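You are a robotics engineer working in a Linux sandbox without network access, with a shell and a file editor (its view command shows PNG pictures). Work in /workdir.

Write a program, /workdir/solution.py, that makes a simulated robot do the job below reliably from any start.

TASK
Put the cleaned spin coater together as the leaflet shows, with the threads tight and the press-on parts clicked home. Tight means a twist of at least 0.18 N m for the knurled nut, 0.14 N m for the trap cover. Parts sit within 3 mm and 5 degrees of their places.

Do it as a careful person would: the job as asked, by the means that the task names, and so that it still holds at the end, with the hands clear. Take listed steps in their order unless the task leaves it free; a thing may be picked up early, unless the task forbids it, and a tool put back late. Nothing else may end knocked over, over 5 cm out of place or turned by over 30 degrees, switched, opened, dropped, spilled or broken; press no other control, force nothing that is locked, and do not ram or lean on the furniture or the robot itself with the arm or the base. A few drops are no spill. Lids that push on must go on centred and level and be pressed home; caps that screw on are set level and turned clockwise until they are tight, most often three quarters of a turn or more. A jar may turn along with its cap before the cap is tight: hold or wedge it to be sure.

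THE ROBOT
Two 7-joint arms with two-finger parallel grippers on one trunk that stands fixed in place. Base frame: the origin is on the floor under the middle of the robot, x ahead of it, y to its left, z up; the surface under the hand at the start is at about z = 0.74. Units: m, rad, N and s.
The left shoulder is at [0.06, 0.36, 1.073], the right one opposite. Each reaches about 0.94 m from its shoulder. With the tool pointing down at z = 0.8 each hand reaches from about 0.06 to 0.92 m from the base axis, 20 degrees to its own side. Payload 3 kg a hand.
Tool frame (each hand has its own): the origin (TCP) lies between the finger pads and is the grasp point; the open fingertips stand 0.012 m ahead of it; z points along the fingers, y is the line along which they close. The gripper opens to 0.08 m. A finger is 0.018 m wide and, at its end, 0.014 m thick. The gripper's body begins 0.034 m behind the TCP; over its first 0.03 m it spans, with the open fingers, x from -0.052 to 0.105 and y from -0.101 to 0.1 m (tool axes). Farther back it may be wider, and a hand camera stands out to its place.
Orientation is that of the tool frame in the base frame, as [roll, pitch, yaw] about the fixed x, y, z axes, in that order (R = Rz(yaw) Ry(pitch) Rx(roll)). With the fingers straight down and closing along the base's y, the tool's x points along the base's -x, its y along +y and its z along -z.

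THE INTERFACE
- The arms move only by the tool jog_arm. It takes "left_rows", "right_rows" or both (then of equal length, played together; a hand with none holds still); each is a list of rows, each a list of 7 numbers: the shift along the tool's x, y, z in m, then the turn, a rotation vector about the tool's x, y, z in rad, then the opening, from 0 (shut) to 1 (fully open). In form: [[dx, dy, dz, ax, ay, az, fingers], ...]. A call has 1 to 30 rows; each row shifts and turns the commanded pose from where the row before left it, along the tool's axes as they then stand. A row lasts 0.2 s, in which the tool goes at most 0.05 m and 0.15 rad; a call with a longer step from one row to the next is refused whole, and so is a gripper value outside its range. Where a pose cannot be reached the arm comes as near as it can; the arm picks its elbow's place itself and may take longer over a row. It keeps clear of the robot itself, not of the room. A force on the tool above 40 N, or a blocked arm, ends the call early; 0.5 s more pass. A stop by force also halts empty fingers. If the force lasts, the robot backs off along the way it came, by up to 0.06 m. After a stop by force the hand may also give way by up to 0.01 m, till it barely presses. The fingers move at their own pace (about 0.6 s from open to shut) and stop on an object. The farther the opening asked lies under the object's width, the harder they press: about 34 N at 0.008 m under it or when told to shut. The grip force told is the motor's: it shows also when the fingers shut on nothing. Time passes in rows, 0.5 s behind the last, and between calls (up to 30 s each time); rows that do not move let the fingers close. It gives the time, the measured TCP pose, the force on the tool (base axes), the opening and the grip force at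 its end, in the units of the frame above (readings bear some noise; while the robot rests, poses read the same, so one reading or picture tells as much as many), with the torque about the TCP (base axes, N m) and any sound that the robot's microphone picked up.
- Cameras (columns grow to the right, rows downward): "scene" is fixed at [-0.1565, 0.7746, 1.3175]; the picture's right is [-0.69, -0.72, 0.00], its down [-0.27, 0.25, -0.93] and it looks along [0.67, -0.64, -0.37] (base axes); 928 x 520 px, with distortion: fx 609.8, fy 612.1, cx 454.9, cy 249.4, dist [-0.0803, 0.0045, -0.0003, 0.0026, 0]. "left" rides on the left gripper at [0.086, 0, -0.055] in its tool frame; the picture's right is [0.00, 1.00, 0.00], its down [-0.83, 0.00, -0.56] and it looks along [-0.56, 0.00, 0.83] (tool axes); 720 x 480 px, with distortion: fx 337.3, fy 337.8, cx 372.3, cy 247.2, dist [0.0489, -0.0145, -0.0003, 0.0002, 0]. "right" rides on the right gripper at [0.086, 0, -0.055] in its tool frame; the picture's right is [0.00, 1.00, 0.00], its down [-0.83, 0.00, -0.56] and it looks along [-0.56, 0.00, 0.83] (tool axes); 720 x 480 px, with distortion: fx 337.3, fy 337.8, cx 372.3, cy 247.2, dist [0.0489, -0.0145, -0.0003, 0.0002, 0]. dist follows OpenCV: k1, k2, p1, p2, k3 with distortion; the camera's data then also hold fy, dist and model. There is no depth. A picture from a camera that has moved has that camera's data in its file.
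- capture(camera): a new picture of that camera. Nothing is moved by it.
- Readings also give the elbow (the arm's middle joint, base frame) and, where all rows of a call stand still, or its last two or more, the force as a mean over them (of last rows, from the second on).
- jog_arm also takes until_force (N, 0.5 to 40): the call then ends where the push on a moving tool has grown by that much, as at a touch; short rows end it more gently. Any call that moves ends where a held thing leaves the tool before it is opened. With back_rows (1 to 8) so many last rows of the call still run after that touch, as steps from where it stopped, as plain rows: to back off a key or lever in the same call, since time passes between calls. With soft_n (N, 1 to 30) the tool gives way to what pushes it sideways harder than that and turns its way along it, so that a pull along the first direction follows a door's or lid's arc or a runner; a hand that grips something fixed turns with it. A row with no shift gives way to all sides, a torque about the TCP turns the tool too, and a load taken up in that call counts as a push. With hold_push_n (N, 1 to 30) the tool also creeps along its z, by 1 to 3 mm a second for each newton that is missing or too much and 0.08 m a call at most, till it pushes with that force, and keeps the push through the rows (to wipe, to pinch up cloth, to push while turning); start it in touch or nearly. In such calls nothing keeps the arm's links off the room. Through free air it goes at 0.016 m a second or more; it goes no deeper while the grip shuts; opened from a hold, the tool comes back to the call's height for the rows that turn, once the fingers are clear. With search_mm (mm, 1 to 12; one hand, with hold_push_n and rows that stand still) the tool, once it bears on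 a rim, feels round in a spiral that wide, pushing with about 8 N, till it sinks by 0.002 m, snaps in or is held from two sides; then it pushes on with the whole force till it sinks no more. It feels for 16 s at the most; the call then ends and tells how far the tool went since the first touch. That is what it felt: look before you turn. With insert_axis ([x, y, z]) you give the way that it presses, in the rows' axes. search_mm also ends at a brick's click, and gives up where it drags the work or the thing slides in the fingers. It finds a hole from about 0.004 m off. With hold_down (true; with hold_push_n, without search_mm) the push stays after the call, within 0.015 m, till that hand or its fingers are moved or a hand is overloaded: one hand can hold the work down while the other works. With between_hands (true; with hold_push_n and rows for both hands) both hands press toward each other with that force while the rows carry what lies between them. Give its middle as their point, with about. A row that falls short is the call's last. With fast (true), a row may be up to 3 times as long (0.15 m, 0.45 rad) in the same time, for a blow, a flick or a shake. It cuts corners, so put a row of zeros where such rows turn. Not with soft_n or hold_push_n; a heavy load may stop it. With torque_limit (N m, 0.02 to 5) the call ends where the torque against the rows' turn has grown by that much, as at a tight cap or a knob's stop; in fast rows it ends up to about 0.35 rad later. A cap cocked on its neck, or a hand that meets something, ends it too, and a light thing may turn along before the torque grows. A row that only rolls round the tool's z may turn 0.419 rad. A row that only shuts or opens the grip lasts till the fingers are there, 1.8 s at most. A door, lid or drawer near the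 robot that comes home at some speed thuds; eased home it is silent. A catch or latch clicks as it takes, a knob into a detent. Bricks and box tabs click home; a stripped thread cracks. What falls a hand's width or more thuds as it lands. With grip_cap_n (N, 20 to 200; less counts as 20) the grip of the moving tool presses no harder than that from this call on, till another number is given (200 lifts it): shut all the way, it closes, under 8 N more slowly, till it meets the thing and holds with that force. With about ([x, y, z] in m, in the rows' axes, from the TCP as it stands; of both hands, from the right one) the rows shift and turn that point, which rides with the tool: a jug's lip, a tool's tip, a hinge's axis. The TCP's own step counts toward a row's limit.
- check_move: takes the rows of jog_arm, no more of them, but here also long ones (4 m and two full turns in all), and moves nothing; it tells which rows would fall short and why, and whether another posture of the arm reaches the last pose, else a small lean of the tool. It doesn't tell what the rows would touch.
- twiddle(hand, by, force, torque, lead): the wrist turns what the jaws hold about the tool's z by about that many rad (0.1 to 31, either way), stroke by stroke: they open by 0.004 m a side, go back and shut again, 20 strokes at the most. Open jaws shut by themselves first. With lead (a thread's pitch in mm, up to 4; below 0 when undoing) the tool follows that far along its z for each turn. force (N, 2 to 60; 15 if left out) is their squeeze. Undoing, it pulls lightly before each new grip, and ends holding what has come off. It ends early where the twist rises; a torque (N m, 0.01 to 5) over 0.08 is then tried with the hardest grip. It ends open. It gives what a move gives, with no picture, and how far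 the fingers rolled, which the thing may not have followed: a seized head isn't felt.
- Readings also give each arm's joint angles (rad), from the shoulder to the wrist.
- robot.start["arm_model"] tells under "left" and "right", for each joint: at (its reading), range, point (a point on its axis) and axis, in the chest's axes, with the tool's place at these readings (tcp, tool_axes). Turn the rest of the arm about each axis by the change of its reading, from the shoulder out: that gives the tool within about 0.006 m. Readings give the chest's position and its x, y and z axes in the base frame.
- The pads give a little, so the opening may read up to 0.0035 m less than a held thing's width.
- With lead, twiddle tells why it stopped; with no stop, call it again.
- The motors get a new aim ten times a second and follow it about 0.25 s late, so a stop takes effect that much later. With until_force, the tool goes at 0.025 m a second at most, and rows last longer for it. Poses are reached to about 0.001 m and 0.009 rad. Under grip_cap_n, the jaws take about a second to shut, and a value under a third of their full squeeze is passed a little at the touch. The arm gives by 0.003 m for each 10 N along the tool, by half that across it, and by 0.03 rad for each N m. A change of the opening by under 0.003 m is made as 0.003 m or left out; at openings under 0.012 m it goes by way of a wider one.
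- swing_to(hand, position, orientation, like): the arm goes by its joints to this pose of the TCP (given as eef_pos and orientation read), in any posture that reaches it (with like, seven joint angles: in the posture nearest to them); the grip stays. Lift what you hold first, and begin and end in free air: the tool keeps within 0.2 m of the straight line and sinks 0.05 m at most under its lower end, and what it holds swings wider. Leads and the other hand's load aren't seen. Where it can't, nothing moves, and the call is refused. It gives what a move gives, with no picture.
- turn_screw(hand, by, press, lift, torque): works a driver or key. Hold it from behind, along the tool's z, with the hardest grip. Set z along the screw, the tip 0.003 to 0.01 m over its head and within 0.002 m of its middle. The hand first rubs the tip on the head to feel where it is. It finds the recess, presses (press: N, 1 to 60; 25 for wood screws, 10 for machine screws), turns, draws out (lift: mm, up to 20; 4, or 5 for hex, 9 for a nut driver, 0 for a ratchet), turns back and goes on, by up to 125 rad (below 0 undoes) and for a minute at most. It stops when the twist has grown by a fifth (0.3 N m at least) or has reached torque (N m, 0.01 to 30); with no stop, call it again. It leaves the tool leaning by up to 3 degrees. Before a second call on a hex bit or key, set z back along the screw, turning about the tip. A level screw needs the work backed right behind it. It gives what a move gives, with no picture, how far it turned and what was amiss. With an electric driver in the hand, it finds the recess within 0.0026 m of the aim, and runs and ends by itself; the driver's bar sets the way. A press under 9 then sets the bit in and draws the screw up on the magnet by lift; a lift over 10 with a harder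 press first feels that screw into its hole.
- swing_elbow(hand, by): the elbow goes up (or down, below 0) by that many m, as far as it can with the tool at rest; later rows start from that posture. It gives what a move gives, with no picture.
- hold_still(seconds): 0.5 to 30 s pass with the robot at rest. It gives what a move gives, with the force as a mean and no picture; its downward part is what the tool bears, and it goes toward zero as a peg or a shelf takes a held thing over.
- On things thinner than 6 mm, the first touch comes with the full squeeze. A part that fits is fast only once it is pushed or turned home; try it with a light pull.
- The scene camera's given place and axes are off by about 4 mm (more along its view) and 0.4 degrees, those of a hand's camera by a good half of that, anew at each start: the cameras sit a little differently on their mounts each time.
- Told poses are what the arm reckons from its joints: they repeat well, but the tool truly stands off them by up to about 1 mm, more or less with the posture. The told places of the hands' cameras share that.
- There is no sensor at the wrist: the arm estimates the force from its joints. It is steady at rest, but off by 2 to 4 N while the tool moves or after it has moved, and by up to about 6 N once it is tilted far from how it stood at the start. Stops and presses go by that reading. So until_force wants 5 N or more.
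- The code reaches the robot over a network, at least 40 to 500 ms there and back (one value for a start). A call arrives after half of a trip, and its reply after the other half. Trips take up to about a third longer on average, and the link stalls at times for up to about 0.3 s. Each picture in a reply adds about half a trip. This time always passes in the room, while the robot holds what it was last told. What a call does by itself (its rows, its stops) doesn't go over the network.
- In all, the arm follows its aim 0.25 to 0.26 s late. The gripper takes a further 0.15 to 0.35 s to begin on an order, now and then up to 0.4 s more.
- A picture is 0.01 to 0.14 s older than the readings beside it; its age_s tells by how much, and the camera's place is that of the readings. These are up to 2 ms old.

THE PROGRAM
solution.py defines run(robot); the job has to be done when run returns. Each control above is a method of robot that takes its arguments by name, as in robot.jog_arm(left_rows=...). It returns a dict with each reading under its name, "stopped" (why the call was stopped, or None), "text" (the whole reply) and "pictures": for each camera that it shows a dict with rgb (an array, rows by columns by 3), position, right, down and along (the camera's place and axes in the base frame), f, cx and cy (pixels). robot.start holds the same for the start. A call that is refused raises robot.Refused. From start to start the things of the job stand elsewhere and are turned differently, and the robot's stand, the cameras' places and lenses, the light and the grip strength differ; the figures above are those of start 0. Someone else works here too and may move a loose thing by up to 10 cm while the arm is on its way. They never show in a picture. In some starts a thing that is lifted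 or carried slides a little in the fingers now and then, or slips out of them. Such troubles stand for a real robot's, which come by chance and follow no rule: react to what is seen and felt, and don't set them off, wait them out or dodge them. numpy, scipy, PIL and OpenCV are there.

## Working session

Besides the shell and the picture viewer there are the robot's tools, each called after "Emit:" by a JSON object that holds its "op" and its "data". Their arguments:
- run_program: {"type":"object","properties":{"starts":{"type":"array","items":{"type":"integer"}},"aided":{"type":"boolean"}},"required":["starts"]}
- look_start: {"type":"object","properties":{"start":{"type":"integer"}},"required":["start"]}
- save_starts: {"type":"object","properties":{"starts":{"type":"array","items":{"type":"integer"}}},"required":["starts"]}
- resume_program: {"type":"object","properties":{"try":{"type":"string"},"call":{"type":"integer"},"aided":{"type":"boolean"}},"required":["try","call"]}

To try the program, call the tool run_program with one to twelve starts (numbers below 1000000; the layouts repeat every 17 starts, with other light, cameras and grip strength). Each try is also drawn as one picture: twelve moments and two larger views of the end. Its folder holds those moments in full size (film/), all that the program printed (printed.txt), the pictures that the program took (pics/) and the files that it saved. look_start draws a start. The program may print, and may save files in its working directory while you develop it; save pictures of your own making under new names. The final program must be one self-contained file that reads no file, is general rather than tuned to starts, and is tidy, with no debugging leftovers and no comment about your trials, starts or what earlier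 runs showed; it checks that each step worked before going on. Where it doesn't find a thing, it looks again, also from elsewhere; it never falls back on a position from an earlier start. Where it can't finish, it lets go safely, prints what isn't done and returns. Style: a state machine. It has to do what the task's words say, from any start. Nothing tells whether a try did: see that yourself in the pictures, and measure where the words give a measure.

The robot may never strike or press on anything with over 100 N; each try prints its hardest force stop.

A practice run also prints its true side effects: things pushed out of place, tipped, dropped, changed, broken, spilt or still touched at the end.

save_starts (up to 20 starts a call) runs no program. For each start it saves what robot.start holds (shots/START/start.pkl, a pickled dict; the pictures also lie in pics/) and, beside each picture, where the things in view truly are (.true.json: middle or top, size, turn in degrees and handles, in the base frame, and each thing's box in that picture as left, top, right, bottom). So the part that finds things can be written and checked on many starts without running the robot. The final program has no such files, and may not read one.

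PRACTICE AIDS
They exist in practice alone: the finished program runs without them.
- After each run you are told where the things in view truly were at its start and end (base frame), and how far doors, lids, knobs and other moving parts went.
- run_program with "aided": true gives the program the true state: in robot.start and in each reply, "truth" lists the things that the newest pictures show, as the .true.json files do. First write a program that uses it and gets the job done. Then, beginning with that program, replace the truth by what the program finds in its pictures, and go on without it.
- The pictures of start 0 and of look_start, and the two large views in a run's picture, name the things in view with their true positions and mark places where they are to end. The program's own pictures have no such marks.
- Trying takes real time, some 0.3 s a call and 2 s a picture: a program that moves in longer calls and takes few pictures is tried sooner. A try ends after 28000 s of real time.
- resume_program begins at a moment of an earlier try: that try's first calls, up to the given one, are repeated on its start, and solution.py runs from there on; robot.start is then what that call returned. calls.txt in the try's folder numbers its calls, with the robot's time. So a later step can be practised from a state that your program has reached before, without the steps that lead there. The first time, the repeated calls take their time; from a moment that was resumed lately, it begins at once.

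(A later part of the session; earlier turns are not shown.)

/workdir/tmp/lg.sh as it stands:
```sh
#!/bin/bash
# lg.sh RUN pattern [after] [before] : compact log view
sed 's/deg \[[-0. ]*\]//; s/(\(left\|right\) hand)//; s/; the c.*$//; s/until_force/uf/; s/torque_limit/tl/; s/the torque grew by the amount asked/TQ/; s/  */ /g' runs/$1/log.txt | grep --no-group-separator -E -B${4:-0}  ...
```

Emit:
{"op": "run_program", "data": {"starts": [85,87,88,90,91,92,96,99]}}

```text
start 85: the program ran to its end; ended at 2189 s after 1174 calls; force stops 0; side effects: none; picture: runs/023_start85/film.png
truly, at the start (base frame, m): coater base middle [0.66, 0.009, 0.842], turned -87.0 degrees; catch bowl middle [0.722, 0.237, 0.761], turned 0.0 degrees; spindle guard middle [0.679, -0.286, 0.746], turned -167.0 degrees; fragment adapter middle [0.366, -0.317, 0.745], turned 141.0 degrees; splash ring middle [0.818, 0.442, 0.759], turned 104.0 degrees; coater lid middle [0.553, 0.436, 0.753], turned -6.0 degrees; post sleeve middle [0.504, -0.436, 0.769], turned 83.0 degrees; dispense arm middle [0.856, 0.097, 0.748], turned 138.0 degrees; syringe filter middle [0.796, -0.191, 0.762], turned 36.0 degrees; bronze element middle [0.793, -0.421, 0.752], turned -33.0 degrees; waste jar middle [0.67, -0.194, 0.765], turned -28.0 degrees; medium chuck middle [0.804, -0.064, 0.751], turned 144.0 degrees; small chuck middle [0.746, -0.561, 0.751], turned 58.0 degrees; large chuck middle [0.599, -0.303, 0.751], turned 81.0 degrees; knurled nut middle [0.647, -0.498, 0.748], turned 7.0 degrees; resist syringe middle [0.482, -0.171, 0.751], turned -161.0 degrees
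truly, at the end (base frame, m): coater base middle [0.627, 0.093, 0.842], turned -88.0 degrees; catch bowl middle [0.624, 0.152, 0.824], turned 80.0 degrees; splash ring middle [0.624, 0.151, 0.857], turned 97.0 degrees; coater lid middle [0.624, 0.151, 0.884], turned -40.0 degrees; post sleeve middle [0.629, 0.047, 0.882], turned -156.0 degrees; dispense arm middle [0.626, 0.099, 0.919], turned -87.0 degrees; syringe filter middle [0.624, 0.151, 0.923], turned 87.0 degrees; waste jar middle [0.62, -0.017, 0.828], turned -16.0 degrees; medium chuck middle [0.691, 0.049, 0.814], turned -63.0 degrees; small chuck middle [0.569, 0.044, 0.814], turned -89.0 degrees; knurled nut middle [0.629, 0.047, 0.935], turned 43.0 degrees; resist syringe middle [0.624, 0.151, 0.974], turned 152.0 degrees; syringe head middle [0.624, 0.151, 1.014], turned -23.0 degrees; trap cover middle [0.689, -0.014, 0.824], turned -156.0 degrees; vent cap middle [0.62, -0.017, 0.853], turned -67.0 degrees; speed knob middle [0.565, -0.019, 0.814], turned 176.0 degrees
catch bowl: stopped in row 4 (left hand): the held thing left the tool; the commanded pose is now the measured one
trap cover: stopped (right hand): the held thing left the tool; the commanded pose is now the measured one
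The spin coater is put together.

start 87: the program ran to its end; ended at 2253 s after 1266 calls; force stops 0; side effects: none; picture: runs/023_start87/film.png
truly, at the start (base frame, m): coater base middle [0.597, 0.159, 0.842], turned -94.0 degrees; catch bowl middle [0.577, 0.428, 0.761], turned -126.0 degrees; spindle guard middle [0.445, -0.064, 0.746], turned 63.0 degrees; splash ring middle [0.855, 0.271, 0.759], turned 45.0 degrees; coater lid middle [0.528, 0.63, 0.753], turned 158.0 degrees; post sleeve middle [0.655, -0.23, 0.769], turned -13.0 degrees; dispense arm middle [0.718, 0.528, 0.748], turned 105.0 degrees; syringe filter middle [0.672, -0.066, 0.762], turned -59.0 degrees; bronze element middle [0.729, 0.009, 0.752], turned -117.0 degrees; waste jar middle [0.648, -0.133, 0.765], turned -30.0 degrees; medium chuck middle [0.682, -0.411, 0.751], turned -172.0 degrees; large chuck middle [0.373, -0.246, 0.751], turned -125.0 degrees; knurled nut middle [0.512, -0.117, 0.748], turned -74.0 degrees; resist syringe middle [0.528, -0.204, 0.751], turned -18.0 degrees; syringe head middle [0.429, 0.013, 0.751], turned 63.0 degrees; trap cover middle [0.594, -0.32, 0.761], turned 112.0 degrees
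truly, at the end (base frame, m): coater base middle [0.599, 0.181, 0.842], turned -94.0 degrees; catch bowl middle [0.602, 0.239, 0.824], turned -92.0 degrees; splash ring middle [0.603, 0.238, 0.857], turned 41.0 degrees; coater lid middle [0.603, 0.239, 0.884], turned 118.0 degrees; post sleeve middle [0.596, 0.134, 0.882], turned 90.0 degrees; dispense arm middle [0.6, 0.187, 0.919], turned -95.0 degrees; syringe filter middle [0.605, 0.238, 0.923], turned -94.0 degrees; waste jar middle [0.58, 0.072, 0.828], turned 36.0 degrees; medium chuck middle [0.657, 0.13, 0.814], turned 144.0 degrees; small chuck middle [0.536, 0.138, 0.814], turned -134.0 degrees; knurled nut middle [0.596, 0.134, 0.935], turned 172.0 degrees; resist syringe middle [0.605, 0.238, 0.974], turned 43.0 degrees; syringe head middle [0.605, 0.238, 1.014], turned 113.0 degrees; trap cover middle [0.649, 0.067, 0.824], turned 159.0 degrees; vent cap middle [0.58, 0.072, 0.853], turned 77.0 degrees; speed knob middle [0.526, 0.076, 0.814], turned 59.0 degrees
catch bowl: stopped in row 4 (left hand): the held thing left the tool; the commanded pose is now the measured one
lid: it does not lie between the fingers
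bronze element: stopped in row 5 (right hand): the held thing left the tool; the commanded pose is now the measured one
knurled nut: stopped (left hand): the held thing left the tool; the commanded pose is now the measured one
The spin coater is put together.

start 88: the program ran to its end; ended at 3852 s after 2065 calls; force stops 0; side effects: none; picture: runs/023_start88/film.png
truly, at the start (base frame, m): coater base middle [0.856, -0.218, 0.842], turned -15.0 degrees; catch bowl middle [0.466, -0.18, 0.761], turned 89.0 degrees; spindle guard middle [0.61, -0.014, 0.746], turned -78.0 degrees; fragment adapter middle [0.843, 0.033, 0.745], turned 43.0 degrees; splash ring middle [0.53, -0.331, 0.759], turned 90.0 degrees; coater lid middle [0.693, -0.416, 0.753], turned -101.0 degrees; post sleeve middle [0.681, 0.268, 0.769], turned 11.0 degrees; dispense arm middle [0.49, -0.452, 0.748], turned -23.0 degrees; syringe filter middle [0.684, -0.042, 0.762], turned 40.0 degrees; bronze element middle [0.606, 0.097, 0.752], turned 94.0 degrees; waste jar middle [0.69, 0.414, 0.765], turned 0.0 degrees; medium chuck middle [0.748, 0.367, 0.751], turned -77.0 degrees; small chuck middle [0.612, 0.301, 0.751], turned -176.0 degrees; large chuck middle [0.482, -0.056, 0.751], turned -39.0 degrees; knurled nut middle [0.603, 0.242, 0.748], turned 135.0 degrees; resist syringe middle [0.527, 0.085, 0.751], turned 170.0 degrees
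truly, at the end (base frame, m): coater base middle [0.698, -0.239, 0.842], turned -13.0 degrees; catch bowl middle [0.641, -0.225, 0.824], turned 146.0 degrees; splash ring middle [0.642, -0.225, 0.857], turned 115.0 degrees; coater lid middle [0.643, -0.225, 0.884], turned -115.0 degrees; post sleeve middle [0.743, -0.249, 0.882], turned -152.0 degrees; dispense arm middle [0.693, -0.237, 0.919], turned -13.0 degrees; syringe filter middle [0.642, -0.225, 0.923], turned -22.0 degrees; waste jar middle [0.802, -0.275, 0.828], turned -118.0 degrees; medium chuck middle [0.758, -0.188, 0.814], turned -127.0 degrees; small chuck middle [0.73, -0.308, 0.814], turned 40.0 degrees; knurled nut middle [0.744, -0.249, 0.935], turned 55.0 degrees; resist syringe middle [0.642, -0.225, 0.974], turned 97.0 degrees; syringe head middle [0.642, -0.225, 1.014], turned 7.0 degrees; trap cover middle [0.818, -0.206, 0.824], turned 21.0 degrees; vent cap middle [0.802, -0.275, 0.853], turned -60.0 degrees; speed knob middle [0.791, -0.327, 0.814], turned 83.0 degrees
lid: stopped in row 4 (right hand): the held thing left the tool; the commanded pose is now the measured one
lid: stopped in row 4 (right hand): the held thing left the tool; the commanded pose is now the measured one
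speed knob: it does not lie between the fingers
medium chuck: stopped in row 5 (right hand): the held thing left the tool; the commanded pose is now the measured one
knurled nut: stopped in row 4 (right hand): the held thing left the tool; the commanded pose is now the measured one
The spin coater is put together.

start 90: the program ran to its end; ended at 1349 s after 755 calls; force stops 0; side effects: none; picture: runs/023_start90/film.png
truly, at the start (base frame, m): coater base middle [0.538, 0.104, 0.842], turned 175.0 degrees; catch bowl middle [0.46, 0.333, 0.761], turned -50.0 degrees; spindle guard middle [0.52, -0.047, 0.746], turned -166.0 degrees; fragment adapter middle [0.331, -0.109, 0.745], turned -146.0 degrees; splash ring middle [0.84, 0.296, 0.759], turned 159.0 degrees; coater lid middle [0.405, 0.522, 0.753], turned -112.0 degrees; post sleeve middle [0.776, -0.333, 0.769], turned -151.0 degrees; dispense arm middle [0.671, 0.321, 0.748], turned 61.0 degrees; syringe filter middle [0.574, -0.285, 0.762], turned 9.0 degrees; bronze element middle [0.791, -0.263, 0.752], turned 150.0 degrees; waste jar middle [0.693, -0.208, 0.765], turned -99.0 degrees; medium chuck middle [0.624, -0.204, 0.751], turned 168.0 degrees; small chuck middle [0.485, -0.181, 0.751], turned 172.0 degrees; large chuck middle [0.554, -0.182, 0.751], turned 101.0 degrees; knurled nut middle [0.477, -0.409, 0.748], turned 167.0 degrees; resist syringe middle [0.562, -0.358, 0.751], turned 16.0 degrees
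truly, at the end (base frame, m): coater base middle [0.538, 0.104, 0.842], turned 175.0 degrees; catch bowl middle [0.596, 0.099, 0.824], turned 178.0 degrees; splash ring middle [0.596, 0.098, 0.857], turned 135.0 degrees; coater lid middle [0.595, 0.099, 0.884], turned -156.0 degrees; post sleeve middle [0.492, 0.108, 0.882], turned -105.0 degrees; dispense arm middle [0.543, 0.104, 0.919], turned 175.0 degrees; syringe filter middle [0.595, 0.099, 0.923], turned -26.0 degrees; waste jar middle [0.429, 0.125, 0.828], turned -5.0 degrees; medium chuck middle [0.485, 0.046, 0.814], turned -168.0 degrees; small chuck middle [0.496, 0.168, 0.814], turned 157.0 degrees; knurled nut middle [0.491, 0.108, 0.935], turned -177.0 degrees; resist syringe middle [0.595, 0.099, 0.974], turned -45.0 degrees; syringe head middle [0.595, 0.099, 1.014], turned 60.0 degrees; trap cover middle [0.423, 0.055, 0.824], turned -125.0 degrees; vent cap middle [0.429, 0.125, 0.853], turned -149.0 degrees; speed knob middle [0.434, 0.179, 0.814], turned 87.0 degrees
The spin coater is put together.

start 91: the program ran to its end; ended at 2323 s after 1194 calls; force stops 0; side effects: none; picture: runs/023_start91/film.png
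truly, at the start (base frame, m): coater base middle [0.584, 0.164, 0.842], turned 28.0 degrees; catch bowl middle [0.642, 0.439, 0.761], turned -147.0 degrees; spindle guard middle [0.748, -0.065, 0.746], turned 17.0 degrees; fragment adapter middle [0.849, 0.185, 0.745], turned -82.0 degrees; splash ring middle [0.916, 0.396, 0.759], turned -113.0 degrees; coater lid middle [0.522, 0.625, 0.753], turned 111.0 degrees; post sleeve middle [0.806, -0.352, 0.769], turned 108.0 degrees; dispense arm middle [0.748, 0.6, 0.748], turned 156.0 degrees; syringe filter middle [0.63, -0.021, 0.762], turned 124.0 degrees; bronze element middle [0.785, 0.056, 0.752], turned 4.0 degrees; waste jar middle [0.857, 0.082, 0.765], turned -17.0 degrees; medium chuck middle [0.694, -0.327, 0.751], turned 83.0 degrees; small chuck middle [0.645, -0.165, 0.751], turned -175.0 degrees; large chuck middle [0.409, -0.023, 0.751], turned -92.0 degrees; knurled nut middle [0.566, -0.046, 0.748], turned -14.0 degrees; resist syringe middle [0.636, -0.254, 0.751], turned 143.0 degrees
truly, at the end (base frame, m): coater base middle [0.584, 0.164, 0.842], turned 28.0 degrees; catch bowl middle [0.533, 0.137, 0.824], turned 150.0 degrees; splash ring middle [0.534, 0.137, 0.857], turned -15.0 degrees; coater lid middle [0.534, 0.137, 0.884], turned 65.0 degrees; post sleeve middle [0.625, 0.186, 0.882], turned 156.0 degrees; dispense arm middle [0.579, 0.162, 0.919], turned 27.0 degrees; syringe filter middle [0.533, 0.138, 0.923], turned -142.0 degrees; waste jar middle [0.687, 0.205, 0.828], turned 73.0 degrees; medium chuck middle [0.596, 0.241, 0.814], turned -119.0 degrees; small chuck middle [0.654, 0.133, 0.814], turned -66.0 degrees; knurled nut middle [0.625, 0.186, 0.935], turned -47.0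 degrees; resist syringe middle [0.533, 0.138, 0.974], turned -42.0 degrees; syringe head middle [0.533, 0.138, 1.014], turned 10.0 degrees; trap cover middle [0.654, 0.267, 0.824], turned -146.0 degrees; vent cap middle [0.687, 0.205, 0.853], turned 125.0 degrees; speed knob middle [0.712, 0.158, 0.814], turned 130.0 degrees
speed knob: it does not go in
speed knob: it does not go in
speed knob: it does not go in
speed knob: it does not go in
trap cover: there is no way to put it in as it is held
The spin coater is put together.

start 92: the program ran to its end; ended at 1413 s after 952 calls; force stops 0; side effects: none; picture: runs/023_start92/film.png
truly, at the start (base frame, m): coater base middle [0.436, 0.096, 0.842], turned -174.0 degrees; catch bowl middle [0.518, 0.363, 0.761], turned 95.0 degrees; spindle guard middle [0.504, -0.283, 0.746], turned -87.0 degrees; fragment adapter middle [0.767, -0.141, 0.745], turned -9.0 degrees; splash ring middle [0.711, 0.196, 0.759], turned -158.0 degrees; coater lid middle [0.714, 0.423, 0.753], turned -15.0 degrees; post sleeve middle [0.434, -0.398, 0.769], turned 28.0 degrees; syringe filter middle [0.685, -0.429, 0.762], turned 100.0 degrees; bronze element middle [0.331, -0.111, 0.752], turned -19.0 degrees; waste jar middle [0.381, -0.3, 0.765], turned -88.0 degrees; medium chuck middle [0.47, -0.185, 0.751], turned 12.0 degrees; small chuck middle [0.821, -0.43, 0.751], turned 118.0 degrees; large chuck middle [0.615, -0.361, 0.751], turned -69.0 degrees; knurled nut middle [0.684, -0.364, 0.748], turned 114.0 degrees; resist syringe middle [0.557, -0.065, 0.751], turned -25.0 degrees; syringe head middle [0.617, -0.131, 0.751], turned 29.0 degrees
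truly, at the end (base frame, m): coater base middle [0.436, 0.096, 0.842], turned -174.0 degrees; catch bowl middle [0.494, 0.101, 0.824], turned 65.0 degrees; splash ring middle [0.494, 0.1, 0.857], turned -172.0 degrees; coater lid middle [0.493, 0.1, 0.884], turned -50.0 degrees; post sleeve middle [0.388, 0.091, 0.882], turned -136.0 degrees; dispense arm middle [0.441, 0.096, 0.919], turned -175.0 degrees; syringe filter middle [0.493, 0.101, 0.923], turned 86.0 degrees; waste jar middle [0.324, 0.097, 0.828], turned -106.0 degrees; medium chuck middle [0.395, 0.029, 0.814], turned -51.0 degrees; knurled nut middle [0.389, 0.091, 0.935], turned 149.0 degrees; resist syringe middle [0.493, 0.101, 0.974], turned 25.0 degrees; syringe head middle [0.493, 0.101, 1.014], turned 35.0 degrees; trap cover middle [0.332, 0.027, 0.824], turned 134.0 degrees; vent cap middle [0.324, 0.097, 0.853], turned 42.0 degrees; speed knob middle [0.32, 0.151, 0.814], turned 124.0 degrees
catch bowl: stopped in row 4 (left hand): the held thing left the tool; the commanded pose is now the measured one
speed knob: stopped (right hand): the held thing left the tool; the commanded pose is now the measured one
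The spin coater is put together.

start 96: the program ran to its end; ended at 1449 s after 966 calls; force stops 0; side effects: none; picture: runs/023_start96/film.png
truly, at the start (base frame, m): coater base middle [0.585, 0.141, 0.842], turned -90.0 degrees; catch bowl middle [0.546, 0.393, 0.761], turned -81.0 degrees; spindle guard middle [0.37, 0.104, 0.746], turned -80.0 degrees; fragment adapter middle [0.626, -0.108, 0.745], turned -95.0 degrees; splash ring middle [0.761, 0.381, 0.759], turned 176.0 degrees; coater lid middle [0.538, 0.565, 0.753], turned 173.0 degrees; post sleeve middle [0.493, -0.177, 0.769], turned 111.0 degrees; dispense arm middle [0.79, 0.526, 0.748], turned -160.0 degrees; syringe filter middle [0.652, -0.297, 0.762], turned 44.0 degrees; bronze element middle [0.622, -0.241, 0.752], turned -87.0 degrees; waste jar middle [0.455, -0.266, 0.765], turned -114.0 degrees; medium chuck middle [0.77, -0.037, 0.751], turned -29.0 degrees; small chuck middle [0.549, -0.428, 0.751], turned 171.0 degrees; large chuck middle [0.56, -0.225, 0.751], turned -55.0 degrees; knurled nut middle [0.545, -0.061, 0.748], turned 78.0 degrees; resist syringe middle [0.707, -0.402, 0.751], turned 141.0 degrees
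truly, at the end (base frame, m): coater base middle [0.585, 0.141, 0.842], turned -90.0 degrees; catch bowl middle [0.585, 0.199, 0.824], turned -61.0 degrees; splash ring middle [0.585, 0.199, 0.857], turned 166.0 degrees; coater lid middle [0.585, 0.199, 0.884], turned 133.0 degrees; post sleeve middle [0.584, 0.094, 0.882], turned -169.0 degrees; dispense arm middle [0.586, 0.147, 0.919], turned -91.0 degrees; syringe filter middle [0.587, 0.199, 0.923], turned 102.0 degrees; waste jar middle [0.573, 0.032, 0.828], turned 68.0 degrees; medium chuck middle [0.647, 0.094, 0.814], turned 151.0 degrees; small chuck middle [0.525, 0.094, 0.814], turned 21.0 degrees; knurled nut middle [0.585, 0.094, 0.935], turned 54.0 degrees; resist syringe middle [0.587, 0.199, 0.974], turned 160.0 degrees; syringe head middle [0.587, 0.199, 1.014], turned -96.0 degrees; trap cover middle [0.643, 0.031, 0.824], turned -77.0 degrees; vent cap middle [0.573, 0.032, 0.853], turned 23.0 degrees; speed knob middle [0.519, 0.031, 0.814], turned -12.0 degrees
waste jar: it is not where it was seen
medium chuck: it found no way there; nothing moved
medium chuck: it found no way there; nothing moved
medium chuck: it found no way there; nothing moved
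The spin coater is put together.

start 99: the program ran to its end; ended at 1352 s after 786 calls; force stops 0; side effects: none; picture: runs/023_start99/film.png
truly, at the start (base frame, m): coater base middle [0.597, 0.141, 0.842], turned -89.0 degrees; catch bowl middle [0.361, 0.459, 0.761], turned -132.0 degrees; spindle guard middle [0.492, -0.348, 0.746], turned -30.0 degrees; fragment adapter middle [0.786, 0.173, 0.745], turned -177.0 degrees; splash ring middle [0.665, 0.385, 0.759], turned -75.0 degrees; coater lid middle [0.346, 0.238, 0.753], turned -72.0 degrees; post sleeve middle [0.488, -0.198, 0.769], turned 42.0 degrees; dispense arm middle [0.731, 0.573, 0.748], turned -74.0 degrees; syringe filter middle [0.787, 0.094, 0.762], turned 111.0 degrees; bronze element middle [0.538, -0.137, 0.752], turned -6.0 degrees; waste jar middle [0.594, -0.164, 0.765], turned 36.0 degrees; medium chuck middle [0.594, -0.088, 0.751], turned 126.0 degrees; small chuck middle [0.683, -0.216, 0.751], turned 19.0 degrees; large chuck middle [0.451, 0.04, 0.751], turned 86.0 degrees; knurled nut middle [0.471, -0.045, 0.748], turned -87.0 degrees; resist syringe middle [0.732, -0.28, 0.751], turned 153.0 degrees
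truly, at the end (base frame, m): coater base middle [0.597, 0.14, 0.842], turned -89.0 degrees; catch bowl middle [0.595, 0.198, 0.824], turned -131.0 degrees; splash ring middle [0.595, 0.198, 0.857], turned -53.0 degrees; coater lid middle [0.594, 0.197, 0.884], turned -40.0 degrees; post sleeve middle [0.598, 0.093, 0.882], turned 114.0 degrees; dispense arm middle [0.597, 0.146, 0.919], turned -89.0 degrees; syringe filter middle [0.596, 0.198, 0.923], turned 61.0 degrees; waste jar middle [0.587, 0.03, 0.828], turned -133.0 degrees; medium chuck middle [0.66, 0.095, 0.814], turned 129.0 degrees; small chuck middle [0.538, 0.092, 0.814], turned 21.0 degrees; knurled nut middle [0.598, 0.093, 0.935], turned -75.0 degrees; resist syringe middle [0.596, 0.198, 0.974], turned 161.0 degrees; syringe head middle [0.596, 0.198, 1.015], turned 19.0 degrees; trap cover middle [0.658, 0.032, 0.824], turned 130.0 degrees; vent cap middle [0.587, 0.03, 0.853], turned 113.0 degrees; speed knob middle [0.534, 0.029, 0.814], turned -48.0 degrees
speed knob: it does not go in
The spin coater is put together.
```

```bash
cd /workdir; ls runs/023_start91 runs/023_start91/film | head -40; tmp/lg.sh 023_start91 'speed knob' 12 | awk '/^BRING/{c++} c>=1' | head -70
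```

```text
runs/023_start91:
calls.txt
film
film.png
log.txt
meta.pkl
pics
printed.txt
solution.py

runs/023_start91/film:
00_0s.png
01_49s.png
02_94s.png
03_175s.png
04_327s.png
05_509s.png
06_816s.png
07_1016s.png
08_1267s.png
09_1560s.png
10_1919s.png
11_2323s.png
BRING speed knob t=568 call=298 pic=66
 fit has_slid d [ 0. -0.2 -0.4] sup 0.71 n 51
 fit has_slid d [ 0. -0.1 -0.5] deg [ 0. 0.1 -0. ] sup 0.73 n 52
 fit has_slid d [ 0. -0.1 -0.6] deg [-0. 0.7 0. ] sup 0.74 n 52
 fit refit_base d [-0.3 0.6 -0.1] sup 0.66 n 1063
 room 7.0 q [ 0.5 1.2 0.2 0.7 0.3 1.1 -1.2] planned [ 0.6 1.2 0.1 0.7 0.3 1.1 -1.2]
INSERT speed knob t=577 call=303 pic=67
 play {'uf': 8} 9 foot 76.4 off [ 0.1 -0.1] F [ 0.1 -0.2 -0.2] Mz -0.08 op 23.0 row 5 : TOUCH; the 
 play {'hold_push_n': 10, 'search_mm': 4} 10 foot 67.0 off [-0.2 -1. ] F [ 0.1 -0.9 1.9] Mz -0.13 op 23.0 row 10 : it sank and bears again, or is held from two sides
 play {'uf': 14} 4 foot 66.9 off [ 0.3 -1.1] F [ 0.4 -0.6 0.9] Mz -0.07 op 23.0 row 4 : TOUCH; the 
 play {'uf': 22} 13 foot 66.8 off [ 0.3 -1.1] F [-0.5 -1. 3.7] Mz -0.11 op 23.0 row 12 : TOUCH; the 
 play {'uf': 29} 12 foot 66.4 off [ 0.3 -0.9] F [-12.5 -10. 25. ] Mz -0.09 op 23.0 
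 play {'hold_push_n': 10, 'search_mm': 4} 10 foot 66.8 off [-0. -1.3] F [ 0.5 -0.7 2.1] Mz -0.08 op 23.0 row 10 : it sank and bears again, or is held from two sides
 play {'uf': 14} 4 foot 66.8 off [ 0.3 -1.1] F [ 0.5 -0.4 1.6] Mz -0.10 op 23.0 row 4 : TOUCH; the 
 play {'uf': 22} 12 foot 66.7 off [ 0.3 -1.1] F [-0.2 -1. 3.6] Mz -0.11 op 23.0 row 12 : TOUCH; the 
 play {'uf': 29} 12 foot 66.4 off [ 0.4 -0.9] F [-11.9 -8. 25.5] Mz -0.09 op 23.0 
 play {'hold_push_n': 10, 'search_mm': 4} 10 foot 66.6 off [ 0.4 -1.1] F [-0.1 -1. 2.5] Mz -0.03 op 23.0 row 10 : it sank and bears again, or is held from two sides
 play {'uf': 14} 4 foot 66.7 off [ 0.3 -1.1] F [ 0.2 -0.8 1.8] Mz -0.07 op 23.0 row 4 : TOUCH; the 
 play {'uf': 22} 12 foot 66.6 off [ 0.3 -1.1] F [-0.9 -1.2 4.1] Mz -0.05 op 23.0 row 12 : TOUCH; the 
 !!NOTE speed knob insert it does not go in
RECOVER speed knob t=626 call=322 pic=67
 play {'uf': 25} 3 foot 106.3 off [ 0.9 -1.1] F [-0.5 0.1 -1.1] Mz -0.11 op 23.0 
BRING speed knob t=629 call=324 pic=67
 fit has_slid d [-0. -0.2 -0.5] sup 0.50 n 52
 fit has_slid d [ 0. -0. -1.5] sup 0.61 n 50
 fit has_slid d [ 0. -0.1 -1.2] deg [-0. 2.2 -0. ] sup 0.73 n 50
 room 7.0 q [ 0.5 1.2 0.2 0.7 0.2 1.1 -1.2] planned [ 0.6 1.2 0.1 0.7 0.3 1.1 -1.2]
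BRING speed knob t=634 call=328 pic=68
 fit has_slid d [-0. 0. 0.] sup 0.26 n 50
 fit has_slid d [0. 0. 0.9] sup 0.75 n 52
 fit has_slid d [0. 0. 0.9] deg [-0. 0.1 -0. ] sup 0.75 n 52
 room 7.0 q [ 0.5 1.1 0.2 0.8 0.3 1. -1.3] planned [ 0.5 1.1 0.2 0.8 0.3 1. -1.3]
BRING speed knob t=638 call=332 pic=69
 fit has_slid d [-0. -0.1 -0.1] sup 0.75 n 51
 fit has_slid d [ 0. -0.1 -0.1] sup 0.76 n 52
 fit has_slid d [ 0. -0.1 -0.1] deg [-0. 0.1 0. ] sup 0.76 n 52
 fit refit_base d [ 0.1 -0. -0.1] sup 0.67 n 1055
 room 7.0 q [ 0.5 1.2 0.2 0.8 0.3 1. -1.3] planned [ 0.5 1.1 0.2 0.8 0.3 1. -1.3]
INSERT speed knob t=643 call=336 pic=70
 play {'uf': 8} 9 foot 76.4 off [ 0.2 -0.6] F [1.6 0.2 0.2] Mz -0.03 op 23.0 row 5 : TOUCH; the 
 play {'hold_push_n': 10, 'search_mm': 4} 10 foot 67.1 off [ 0.4 -1.4] F [ 1.1 -0.5 1.6] Mz -0.07 op 23.0 row 10 : it sank and bears again, or is held from two sides
 play {'uf': 14} 4 foot 67.1 off [ 0.8 -1.8] F [1.2 0.2 0.6] Mz -0.11 op 23.0 row 4 : TOUCH; the 
 play {'uf': 22} 13 foot 67.1 off [ 0.8 -1.6] F [ 0.9 -0.1 1.2] Mz -0.10 op 23.0 row 12 : TOUCH; the 
 play {'uf': 29} 13 foot 66.8 off [ 0.8 -1.6] F [-12.1 -7.6 24.1] Mz -0.08 op 23.0 
 play {'hold_push_n': 10, 'search_mm': 4} 10 foot 67.1 off [ 0.8 -1.8] F [1.3 0. 0.7] Mz -0.07 op 23.0 row 10 : it sank and bears again, or is held from two sides
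 play {'uf': 14} 4 foot 67.1 off [ 0.8 -1.8] F [1.2 0.4 0.6] Mz -0.05 op 23.0 row 4 : TOUCH; the 
 play {'uf': 22} 13 foot 67.0 off [ 0.9 -1.8] F [ 0.2 -0.2 2.5] Mz -0.05 op 23.0 row 12 : TOUCH; the 
 play {'uf': 29} 13 foot 66.7 off [ 1. -1.7] F [-11.1 -7. 24.8] Mz -0.03 op 23.0 
 play {'hold_push_n': 10, 'search_mm': 4} 10 foot 67.1 off [-0.1 -1.9] F [1.5 0.6 0.9] Mz -0.03 op 23.0 row 10 : it sank and bears again, or is held from two sides
 play {'uf': 14} 4 foot 66.7 off [ 0.6 -1.6] F [-1.4 -0.8 11.6] Mz -0.03 op 23.0 
 play {'uf': 22} 13 foot 66.9 off [ 0.6 -1.6] F [-0.4 -0.5 3.3] Mz -0.01 op 23.0 row 13 : TOUCH; the 
 !!NOTE speed knob insert it does not go in
RECOVER speed knob t=694 call=356 pic=70
 play {'uf': 25} 3 foot 105.4 off [ 1.1 -2.1] F [-0.2 0.3 -1.9] Mz -0.19 op 23.0 
BRING speed knob t=698 call=358 pic=70
 fit has_slid d [-0. -0.2 -0.1] sup 0.70 n 52
 fit has_slid d [ 0. -0.2 -0.1] deg [-0. 0.1 0. ] sup 0.71 n 53
 fit has_slid d [ 0. -0.2 -0. ] deg [-0. 1.2 0. ] sup 0.73 n 53
 fit refit_base d [ 0. 0.2 -0.2] sup 0.65 n 1055
 room 7.0 q [ 0.5 1.1 0.2 0.8 0.3 1. -1.3] planned [ 0.5 1.1 0.2 0.8 0.3 1. -1.3]
INSERT speed knob t=702 call=362 pic=71
 play {'uf': 8} 10 foot 76.3 off [ 0.3 -0.7] F [-0.6 0.1 -0.7] Mz -0.18 op 23.0 row 6 : TOUCH; the 
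 play {'hold_push_n': 10, 'search_mm': 4} 10 foot 67.0 off [-0.1 -1.3] F [-1.2 -2. 1.3] Mz -0.15 op 23.0 row 10 : it sank and bears again, or is held from two sides
 play {'uf': 14} 4 foot 67.1 off [ 0.5 -1.6] F [-0.9 -1.7 0.5] Mz -0.15 op 23.0 row 4 : TOUCH; the 
 play {'uf': 22} 13 foot 67.0 off [ 0.5 -1.6] F [-2.1 -2.2 2.8] Mz -0.16 op 23.0 row 12 : TOUCH; the 
 play {'uf': 29} 13 foot 66.8 off [ 0.5 -1.5] F [-15.3 -11.4 25.1] Mz -0.15 op 23.0 
 play {'hold_push_n': 10, 'search_mm': 4} 10 foot 67.1 off [ 0.1 -2. ] F [-1.2 -1.4 0.8] Mz -0.10 op 23.0 row 10 : it sank and bears again, or is held from two sides
 play {'uf': 14} 4 foot 66.8 off [ 0.5 -1.8] F [-3.8 -2.5 11.1] Mz -0.10 op 23.0 
 play {'uf': 22} 13 foot 67.0 off [ 0.5 -1.8] F [-2.5 -1.8 2.5] Mz -0.13 op 23.0 row 12 : TOUCH; the 
 play {'uf': 29} 13 foot 66.7 off [ 0.5 -1.7] F [-13.9 -8.4 24.6] Mz -0.11 op 23.0 
```

```bash
cd /workdir && tmp/lg.sh 023_start96 'no way there' 1 6 | head -40; tmp/lg.sh 023_start99 'does not go in' 14 22
```

```text
 play {'uf': 8.0} 7 F [ 0.9 2.8 -0.3] Mz 0.07 op 41.8 
 fit refit d [ 0. -0. 0.3] sup 0.85 n 658
 fit refit d [0.4 0.7 0. ] sup 0.81 n 268
 hold [-4.2 -0.3 23.4] op 30.7 gf 29.9
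BRING medium chuck t=879 call=592 pic=123
 swing dt 0.0 dq 3.0 off 3.04 [ 0.5 0.9 -0.1 1.2 -0.2 1. -1.8] [ 0.5 0.9 -0.1 1.2 -0.2 1. -1.8] [0.5 0.9 0.1 1.2 0.2 1.2 1.2] 
 !!NOTE medium chuck bring it found no way there; nothing moved
RECOVER medium chuck t=881 call=594 pic=123
BRING medium chuck t=882 call=595 pic=123
 swing dt 0.0 dq 3.0 off 3.04 [ 0.5 0.9 -0.1 1.2 -0.2 1. -1.8] [ 0.5 0.9 -0.1 1.2 -0.2 1. -1.8] [0.5 0.9 0.1 1.2 0.2 1.2 1.2] 
 !!NOTE medium chuck bring it found no way there; nothing moved
RECOVER medium chuck t=883 call=597 pic=123
BRING medium chuck t=884 call=598 pic=123
 swing dt 0.0 dq 3.0 off 3.04 [ 0.5 0.9 -0.1 1.2 -0.2 1. -1.8] [ 0.5 0.9 -0.1 1.2 -0.2 1. -1.8] [0.5 0.9 0.1 1.2 0.2 1.2 1.2] 
 !!NOTE medium chuck bring it found no way there; nothing moved
RECOVER medium chuck t=884 call=599 pic=123
BRING speed knob t=509 call=301 pic=68
 fit has_slid d [-0. -0. -0.6] sup 0.68 n 48
 fit has_slid d [-0. -0.1 -0.8] sup 0.66 n 47
 fit has_slid d [-0. -0.1 -1.6] deg [-0. 4. -0.] sup 0.68 n 45
 fit refit_base d [-0.6 -0.7 0.6] deg [0. 0. 0.2] sup 0.67 n 1143
 room 7.0 q [ 0.7 0.5 0. 1.9 -0. 0.8 -0. ] planned [ 0.7 0.5 0. 1.9 0. 0.8 -0. ]
INSERT speed knob t=513 call=305 pic=69
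 play {'uf': 8} 10 foot 65.5 off [0.4 0.5] F [ 0. -1.4 2.7] Mz 0.10 op 23.4 row 10 : TOUCH; the 
 play {'uf': 22} 11 foot 62.8 off [1.7 1.6] F [-3.2 -4.1 23.6] Mz 0.13 op 23.4 
 play {'uf': 29} 9 foot 61.5 off [1.6 1.8] F [-5. -5.7 23.7] Mz 0.09 op 23.4 
 play {'hold_push_n': 10, 'search_mm': 4} 10 foot 61.7 off [1. 1.4] F [ 0.5 -0.5 3.2] Mz 0.00 op 23.4 row 10 : it sank and bears again, or is held from two sides
 play {'uf': 14} 2 foot 61.6 off [1.4 1.8] F [-0.5 -2. 8.1] Mz -0.04 op 23.4 
 play {'uf': 22} 8 foot 61.5 off [1.5 1.8] F [-6.3 -6.8 20.8] Mz -0.04 op 23.4 
 play {'uf': 29} 8 foot 61.5 off [1.5 1.8] F [-6.4 -6.9 21. ] Mz -0.05 op 23.4 
 play {'hold_push_n': 10, 'search_mm': 4} 10 foot 61.7 off [1.2 1.4] F [ 0.2 -1.5 3.1] Mz -0.10 op 23.4 row 10 : it sank and bears again, or is held from two sides
 play {'uf': 14} 2 foot 61.6 off [1.5 1.7] F [-0.2 -2.1 7.4] Mz -0.09 op 23.4 
 play {'uf': 22} 8 foot 61.4 off [1.6 1.8] F [-6. -7.2 20.7] Mz -0.10 op 23.4 
 play {'uf': 29} 8 foot 61.4 off [1.6 1.8] F [-5.7 -6.6 20. ] Mz -0.08 op 23.4 
 play {'hold_push_n': 10, 'search_mm': 4} 10 foot 61.6 off [1.7 1.2] F [ 0.1 -1. 3.6] Mz -0.02 op 23.4 row 10 : it sank and bears again, or is held from two sides
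 play {'uf': 14} 2 foot 61.9 off [2.1 1.7] F [-1.2 -2.2 7.7] Mz -0.02 op 23.4 
 play {'uf': 22} 8 foot 62.0 off [2. 1.8] F [ 0.9 -1. 1.1] Mz -0.08 op 23.4 row 8 : TOUCH; the 
 play {'uf': 29} 8 foot 61.7 off [2.1 1.9] F [-8.6 -9.2 23. ] Mz -0.08 op 23.4 
 !!NOTE speed knob insert it does not go in
RECOVER speed knob t=569 call=333 pic=69
 play {'uf': 25} 3 foot 105.7 off [2.9 1.6] F [-0.3 0.4 -0.1] Mz -0.02 op 23.4 
BRING speed knob t=573 call=335 pic=69
 fit has_slid d [-0. -0.1 0.1] sup 0.21 n 49
 fit has_slid d [ 0. 0. -3.4] sup 0.70 n 44
 fit has_slid d [ 0. -0.1 -4.2] deg [ 0. 5.3 -0. ] sup 0.71 n 43
 room 7.0 q [ 0.6 0.5 0.1 1.9 -0. 0.8 -0. ] planned [ 0.7 0.5 0. 1.9 0. 0.8 -0. ]
BRING speed knob t=577 call=339 pic=70
 fit has_slid d [ 0. -0.5 -0.4] sup 0.69 n 48
 fit has_slid d [-0. -0.3 -0.4] sup 0.67 n 47
 fit has_slid d [-0. -0.1 -1.1] deg [0. 4.4 0. ] sup 0.66 n 43
 fit refit_base d [ 0.4 -0.1 0.5] sup 0.69 n 1106
 room 7.0 q [ 0.7 0.5 0. 1.9 -0. 0.7 -0. ] planned [ 0.7 0.5 0. 1.9 0. 0.7 -0. ]
INSERT speed knob t=581 call=343 pic=71
```

```bash
cd /workdir && tmp/lg.sh 023_start99 'INSERT speed knob t=581' 8 | cut -c1-120; tmp/lg.sh 023_start91 'INSERT speed knob' 14 | grep -v search | tail -22 | cut -c1-120;  for r in runs/02[23]_start*; do echo -n "${r#runs/0}: gf $(grep -o 'gf [0-9.]*' $r/log.txt | head -1 | cut -c4-) "; awk '/^[A-Z]/{p=$3=="chuck"?"chuck":$3} /play/&&/snap/{match($0,/until_force.: [0-9]+/); printf "%s:%s ",p,substr($0,RSTART+14,RLENGTH-14)}' $r/log.txt; echo; done
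```

```text
INSERT speed knob t=581 call=343 pic=71
 play {'uf': 8} 10 foot 65.4 off [0.6 1.3] F [2. 1.5 0.8] Mz 0.13 op 23.4 row 10 : TOUCH; the 
 play {'uf': 22} 11 foot 63.8 off [1.1 1.5] F [1.9 0.9 1.5] Mz 0.14 op 23.4 snap row 11 : TOUCH; the 
RELEASE speed knob t=592 call=348 pic=71
INSPECT speed knob t=595 call=350 pic=71
 fit refit_base d [-0.6 0.3 0.4] sup 0.70 n 692
 fit refit d [-0.4 0. 0. ] sup 0.73 n 92
 mounted speed knob [-1.2 1.3 -0.4] 
CHOOSE speed knob t=595 call=351 pic=72
 play {'uf': 14} 3 foot 64.1 off [ 0.8 -1.3] F [-5.2 2. 11.7] Mz 0.12 op 23.0 
 play {'uf': 22} 10 foot 64.3 off [ 0.6 -1.2] F [ 0.7 -0.5 1.8] Mz 0.11 op 23.0 row 10 : TOUCH; the 
 play {'uf': 29} 10 foot 64.0 off [ 0.9 -1.1] F [-10.4 3.1 23.6] Mz 0.11 op 23.0 
 play {'uf': 14} 3 foot 64.1 off [ 0.9 -1.3] F [-5.2 0.6 10.9] Mz -0.16 op 23.0 
 play {'uf': 22} 10 foot 64.2 off [ 0.8 -1.3] F [-0.8 -1.6 2.7] Mz -0.16 op 23.0 row 10 : TOUCH; the 
 play {'uf': 29} 10 foot 63.9 off [ 1. -1.2] F [-11.3 1.9 23.2] Mz -0.15 op 23.0 
 !!NOTE speed knob insert it does not go in
INSERT speed knob t=1111 call=564 pic=111
 play {'uf': 8} 9 foot 66.0 off [ 0.4 -0.6] F [ 0.6 -0.3 2.1] Mz -0.08 op 22.8 row 9 : TOUCH
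 play {'uf': 22} 12 foot 66.0 off [ 0.8 -0.8] F [-0.8 -0.6 2.8] Mz -0.13 op 22.8 row 12 : TOUCH; the 
 play {'uf': 29} 12 foot 64.7 off [ 0.8 -0.9] F [ 0.1 -0.8 2.1] Mz -0.19 op 22.8 snap row 12 : TOUCH; the 
RELEASE speed knob t=1126 call=570 pic=111
INSPECT speed knob t=1129 call=572 pic=111
 fit refit_base d [ 0.1 -0.2 -0.4] deg [ 0. 0. -0.1] sup 0.61 n 570
 fit refit d [-0.6 0.6 0. ] sup 0.69 n 92
 mounted speed knob [ 0. -0.2 0.4] 
CHOOSE speed knob t=1129 call=573 pic=112
 plan left tilt 45 room 7.0 waste jar final True q [ 0.7 1.1 -0.4 1.2 -0.6 0.6 -1.5] cpu 1
APPROACH waste jar t=1129 call=573 pic=112
 fit refit d [0.1 0.2 0. ] sup 0.62 n 228
GRASP waste jar t=1138 call=578 pic=113
 play {'uf': 8.0} 6 F [-0.4 -0.3 -1.1] Mz -0.16 op 49.9 
22_start36: gf 38.8 chuck:22 knob:29 cap:14 syringe:22 
22_start39: gf 29.0 chuck:29 knob:14 cap:22 syringe:22 head:22 
22_start62: gf 32.1 chuck:29 knob:22 cap:22 
22_start68: gf 29.4 chuck:22 knob:22 cap:22 
22_start71: gf 29.5 chuck:22 
22_start78: gf 40.7 chuck:22 knob:22 cap: syringe:22 head:22 
22_start80: gf 28.3 chuck:22 knob:22 cap:22 
22_start83: gf 40.1 chuck:29 knob:22 cap:29 syringe:14 head:22 
23_start85: gf 31.2 chuck:22 knob:22 cap:14 syringe:14 head:22 
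23_start87: gf 33.4 chuck:22 knob:22 cap:29 syringe:14 head:22 
23_start88: gf 39.0 chuck:29 knob:22 cap:22 syringe:22 head:22 
23_start90: gf 43.1 chuck:22 knob:22 cap:8 syringe:22 head:22 
23_start91: gf 35.1 chuck:22 knob:29 cap:22 syringe:22 head:22 
23_start92: gf 34.8 chuck:29 knob:22 cap:22 syringe:14 head:22 
23_start96: gf 29.9 chuck:22 knob:29 cap:22 syringe:22 head:22 
23_start99: gf 24.7 chuck:22 knob:22 cap:22 syringe:22 head:22 
```

```bash
cd /workdir && tmp/lg.sh 023_start91 'no way to put' 3 14 | cut -c1-130; tmp/lg.sh 023_start87 'does not lie' 0 6| cut -c1-130; tmp/lg.sh 023_start88 'does not lie' 0 6| cut -c1-130; for r in runs/023*; do echo -n "${r#runs/023_} "; grep -h 'mounted dispense\|mounted syringe f' $r/log.txt | sed 's/.*mounted [a-z]* //' | tr -s ' \n' ' '; grep -c 'MOVE ERR' $r/log.txt; done
```

```text
 plan left tilt 35 room 7.0 trap cover final True q [ 0.7 1. -0.1 1.3 -0.1 0.2 -2.9] cpu 2
APPROACH trap cover t=1283 call=650 pic=128
 fit refit d [-1.7 0.1 0. ] sup 0.64 n 74
GRASP trap cover t=1296 call=655 pic=129
 play {'uf': 8.0} 7 F [-2.7 -3.5 1.5] Mz 0.29 op 46.8 
 fit refit d [ 0. -0.1 -0.3] sup 0.55 n 229
 fit refit d [1.4 0.3 0. ] sup 0.57 n 119
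 hold [-22.3 -0.4 34.4] op 36.0 gf 34.9
BRING trap cover t=1305 call=661 pic=131
 fit has_slid d [ 0. 0.2 -0. ] sup 0.26 n 120
 fit has_slid d [-0.1 0.2 2.8] sup 0.33 n 126
 fit has_slid d [-0.2 0.8 -4.3] deg [ 0. -9. -0.] sup 0.54 n 115
 room 6.9 q [0. 0.8 0. 1.3 0.2 1.6 0.3] planned [0. 0.8 0. 1.3 0.2 1.6 0.3]
BRING trap cover t=1316 call=666 pic=132
 !!NOTE trap cover bring there is no way to put it in as it is held
RECOVER trap cover t=1316 call=666 pic=132
BRING trap cover t=1318 call=667 pic=132
 fit has_slid d [ 0. 1.3 -0. ] sup 0.59 n 115
 plan left tilt 0 room 7.0 lid final True q [-0.5 0.4 0. 2.3 0. 0.5 -0.3] cpu 0
APPROACH lid t=618 call=349 pic=85
 fit refit d [-0.5 -0. 0. ] sup 0.61 n 301
GRASP lid t=624 call=353 pic=86
 play {'uf': 8.0} 6 F [-0.9 0.5 -0.6] Mz -0.03 op 39.7 
 fit refit d [ 0. 0. -0.1] sup 0.35 n 549
 !!NOTE lid grasp it does not lie between the fingers
 plan right tilt -25 room 5.4 speed knob final True q [ 0.8 1. 0.2 1.3 0.4 0.8 -1.5] cpu 7
APPROACH speed knob t=1903 call=977 pic=242
 fit refit d [-1.7 -0.6 0. ] sup 0.65 n 81
GRASP speed knob t=1917 call=981 pic=243
 play {'uf': 8.0} 6 F [ 0.7 -0.7 1.5] Mz -0.15 op 32.9 
 fit refit d [ 0.1 -0.3 0.2] sup 0.60 n 93
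 !!NOTE speed knob grasp it does not lie between the fingers
start85 arm [0.3 0.1 0. ] 0.1 filter [-0.9 -0.4 0.1] 3
start87 arm [0.6 0.2 0. ] 0.4 filter [ 1.8 1.5 -0.5] 1
start88 arm [-0.2 -0.2 0.4] -0.3 filter [1.6 0.2 0.4] 0
start90 arm [0.3 0.3 0.3] -0.2 filter [-1.8 0.4 0.1] 0
start91 arm [-0.4 0.1 0.2] -0.4 filter [-0.4 2.3 0. ] 1
start92 arm [-0.4 0.1 -0.2] -0.2 filter [-1.2 0.5 -0.2] 1
start96 arm [ 0.3 -0.3 0.1] 0.4 filter [-1.6 0.9 -0.1] 0
start99 arm [-0.1 0.6 0.4] 0.3 filter [ 1. 1.4 -0.3] 0
```

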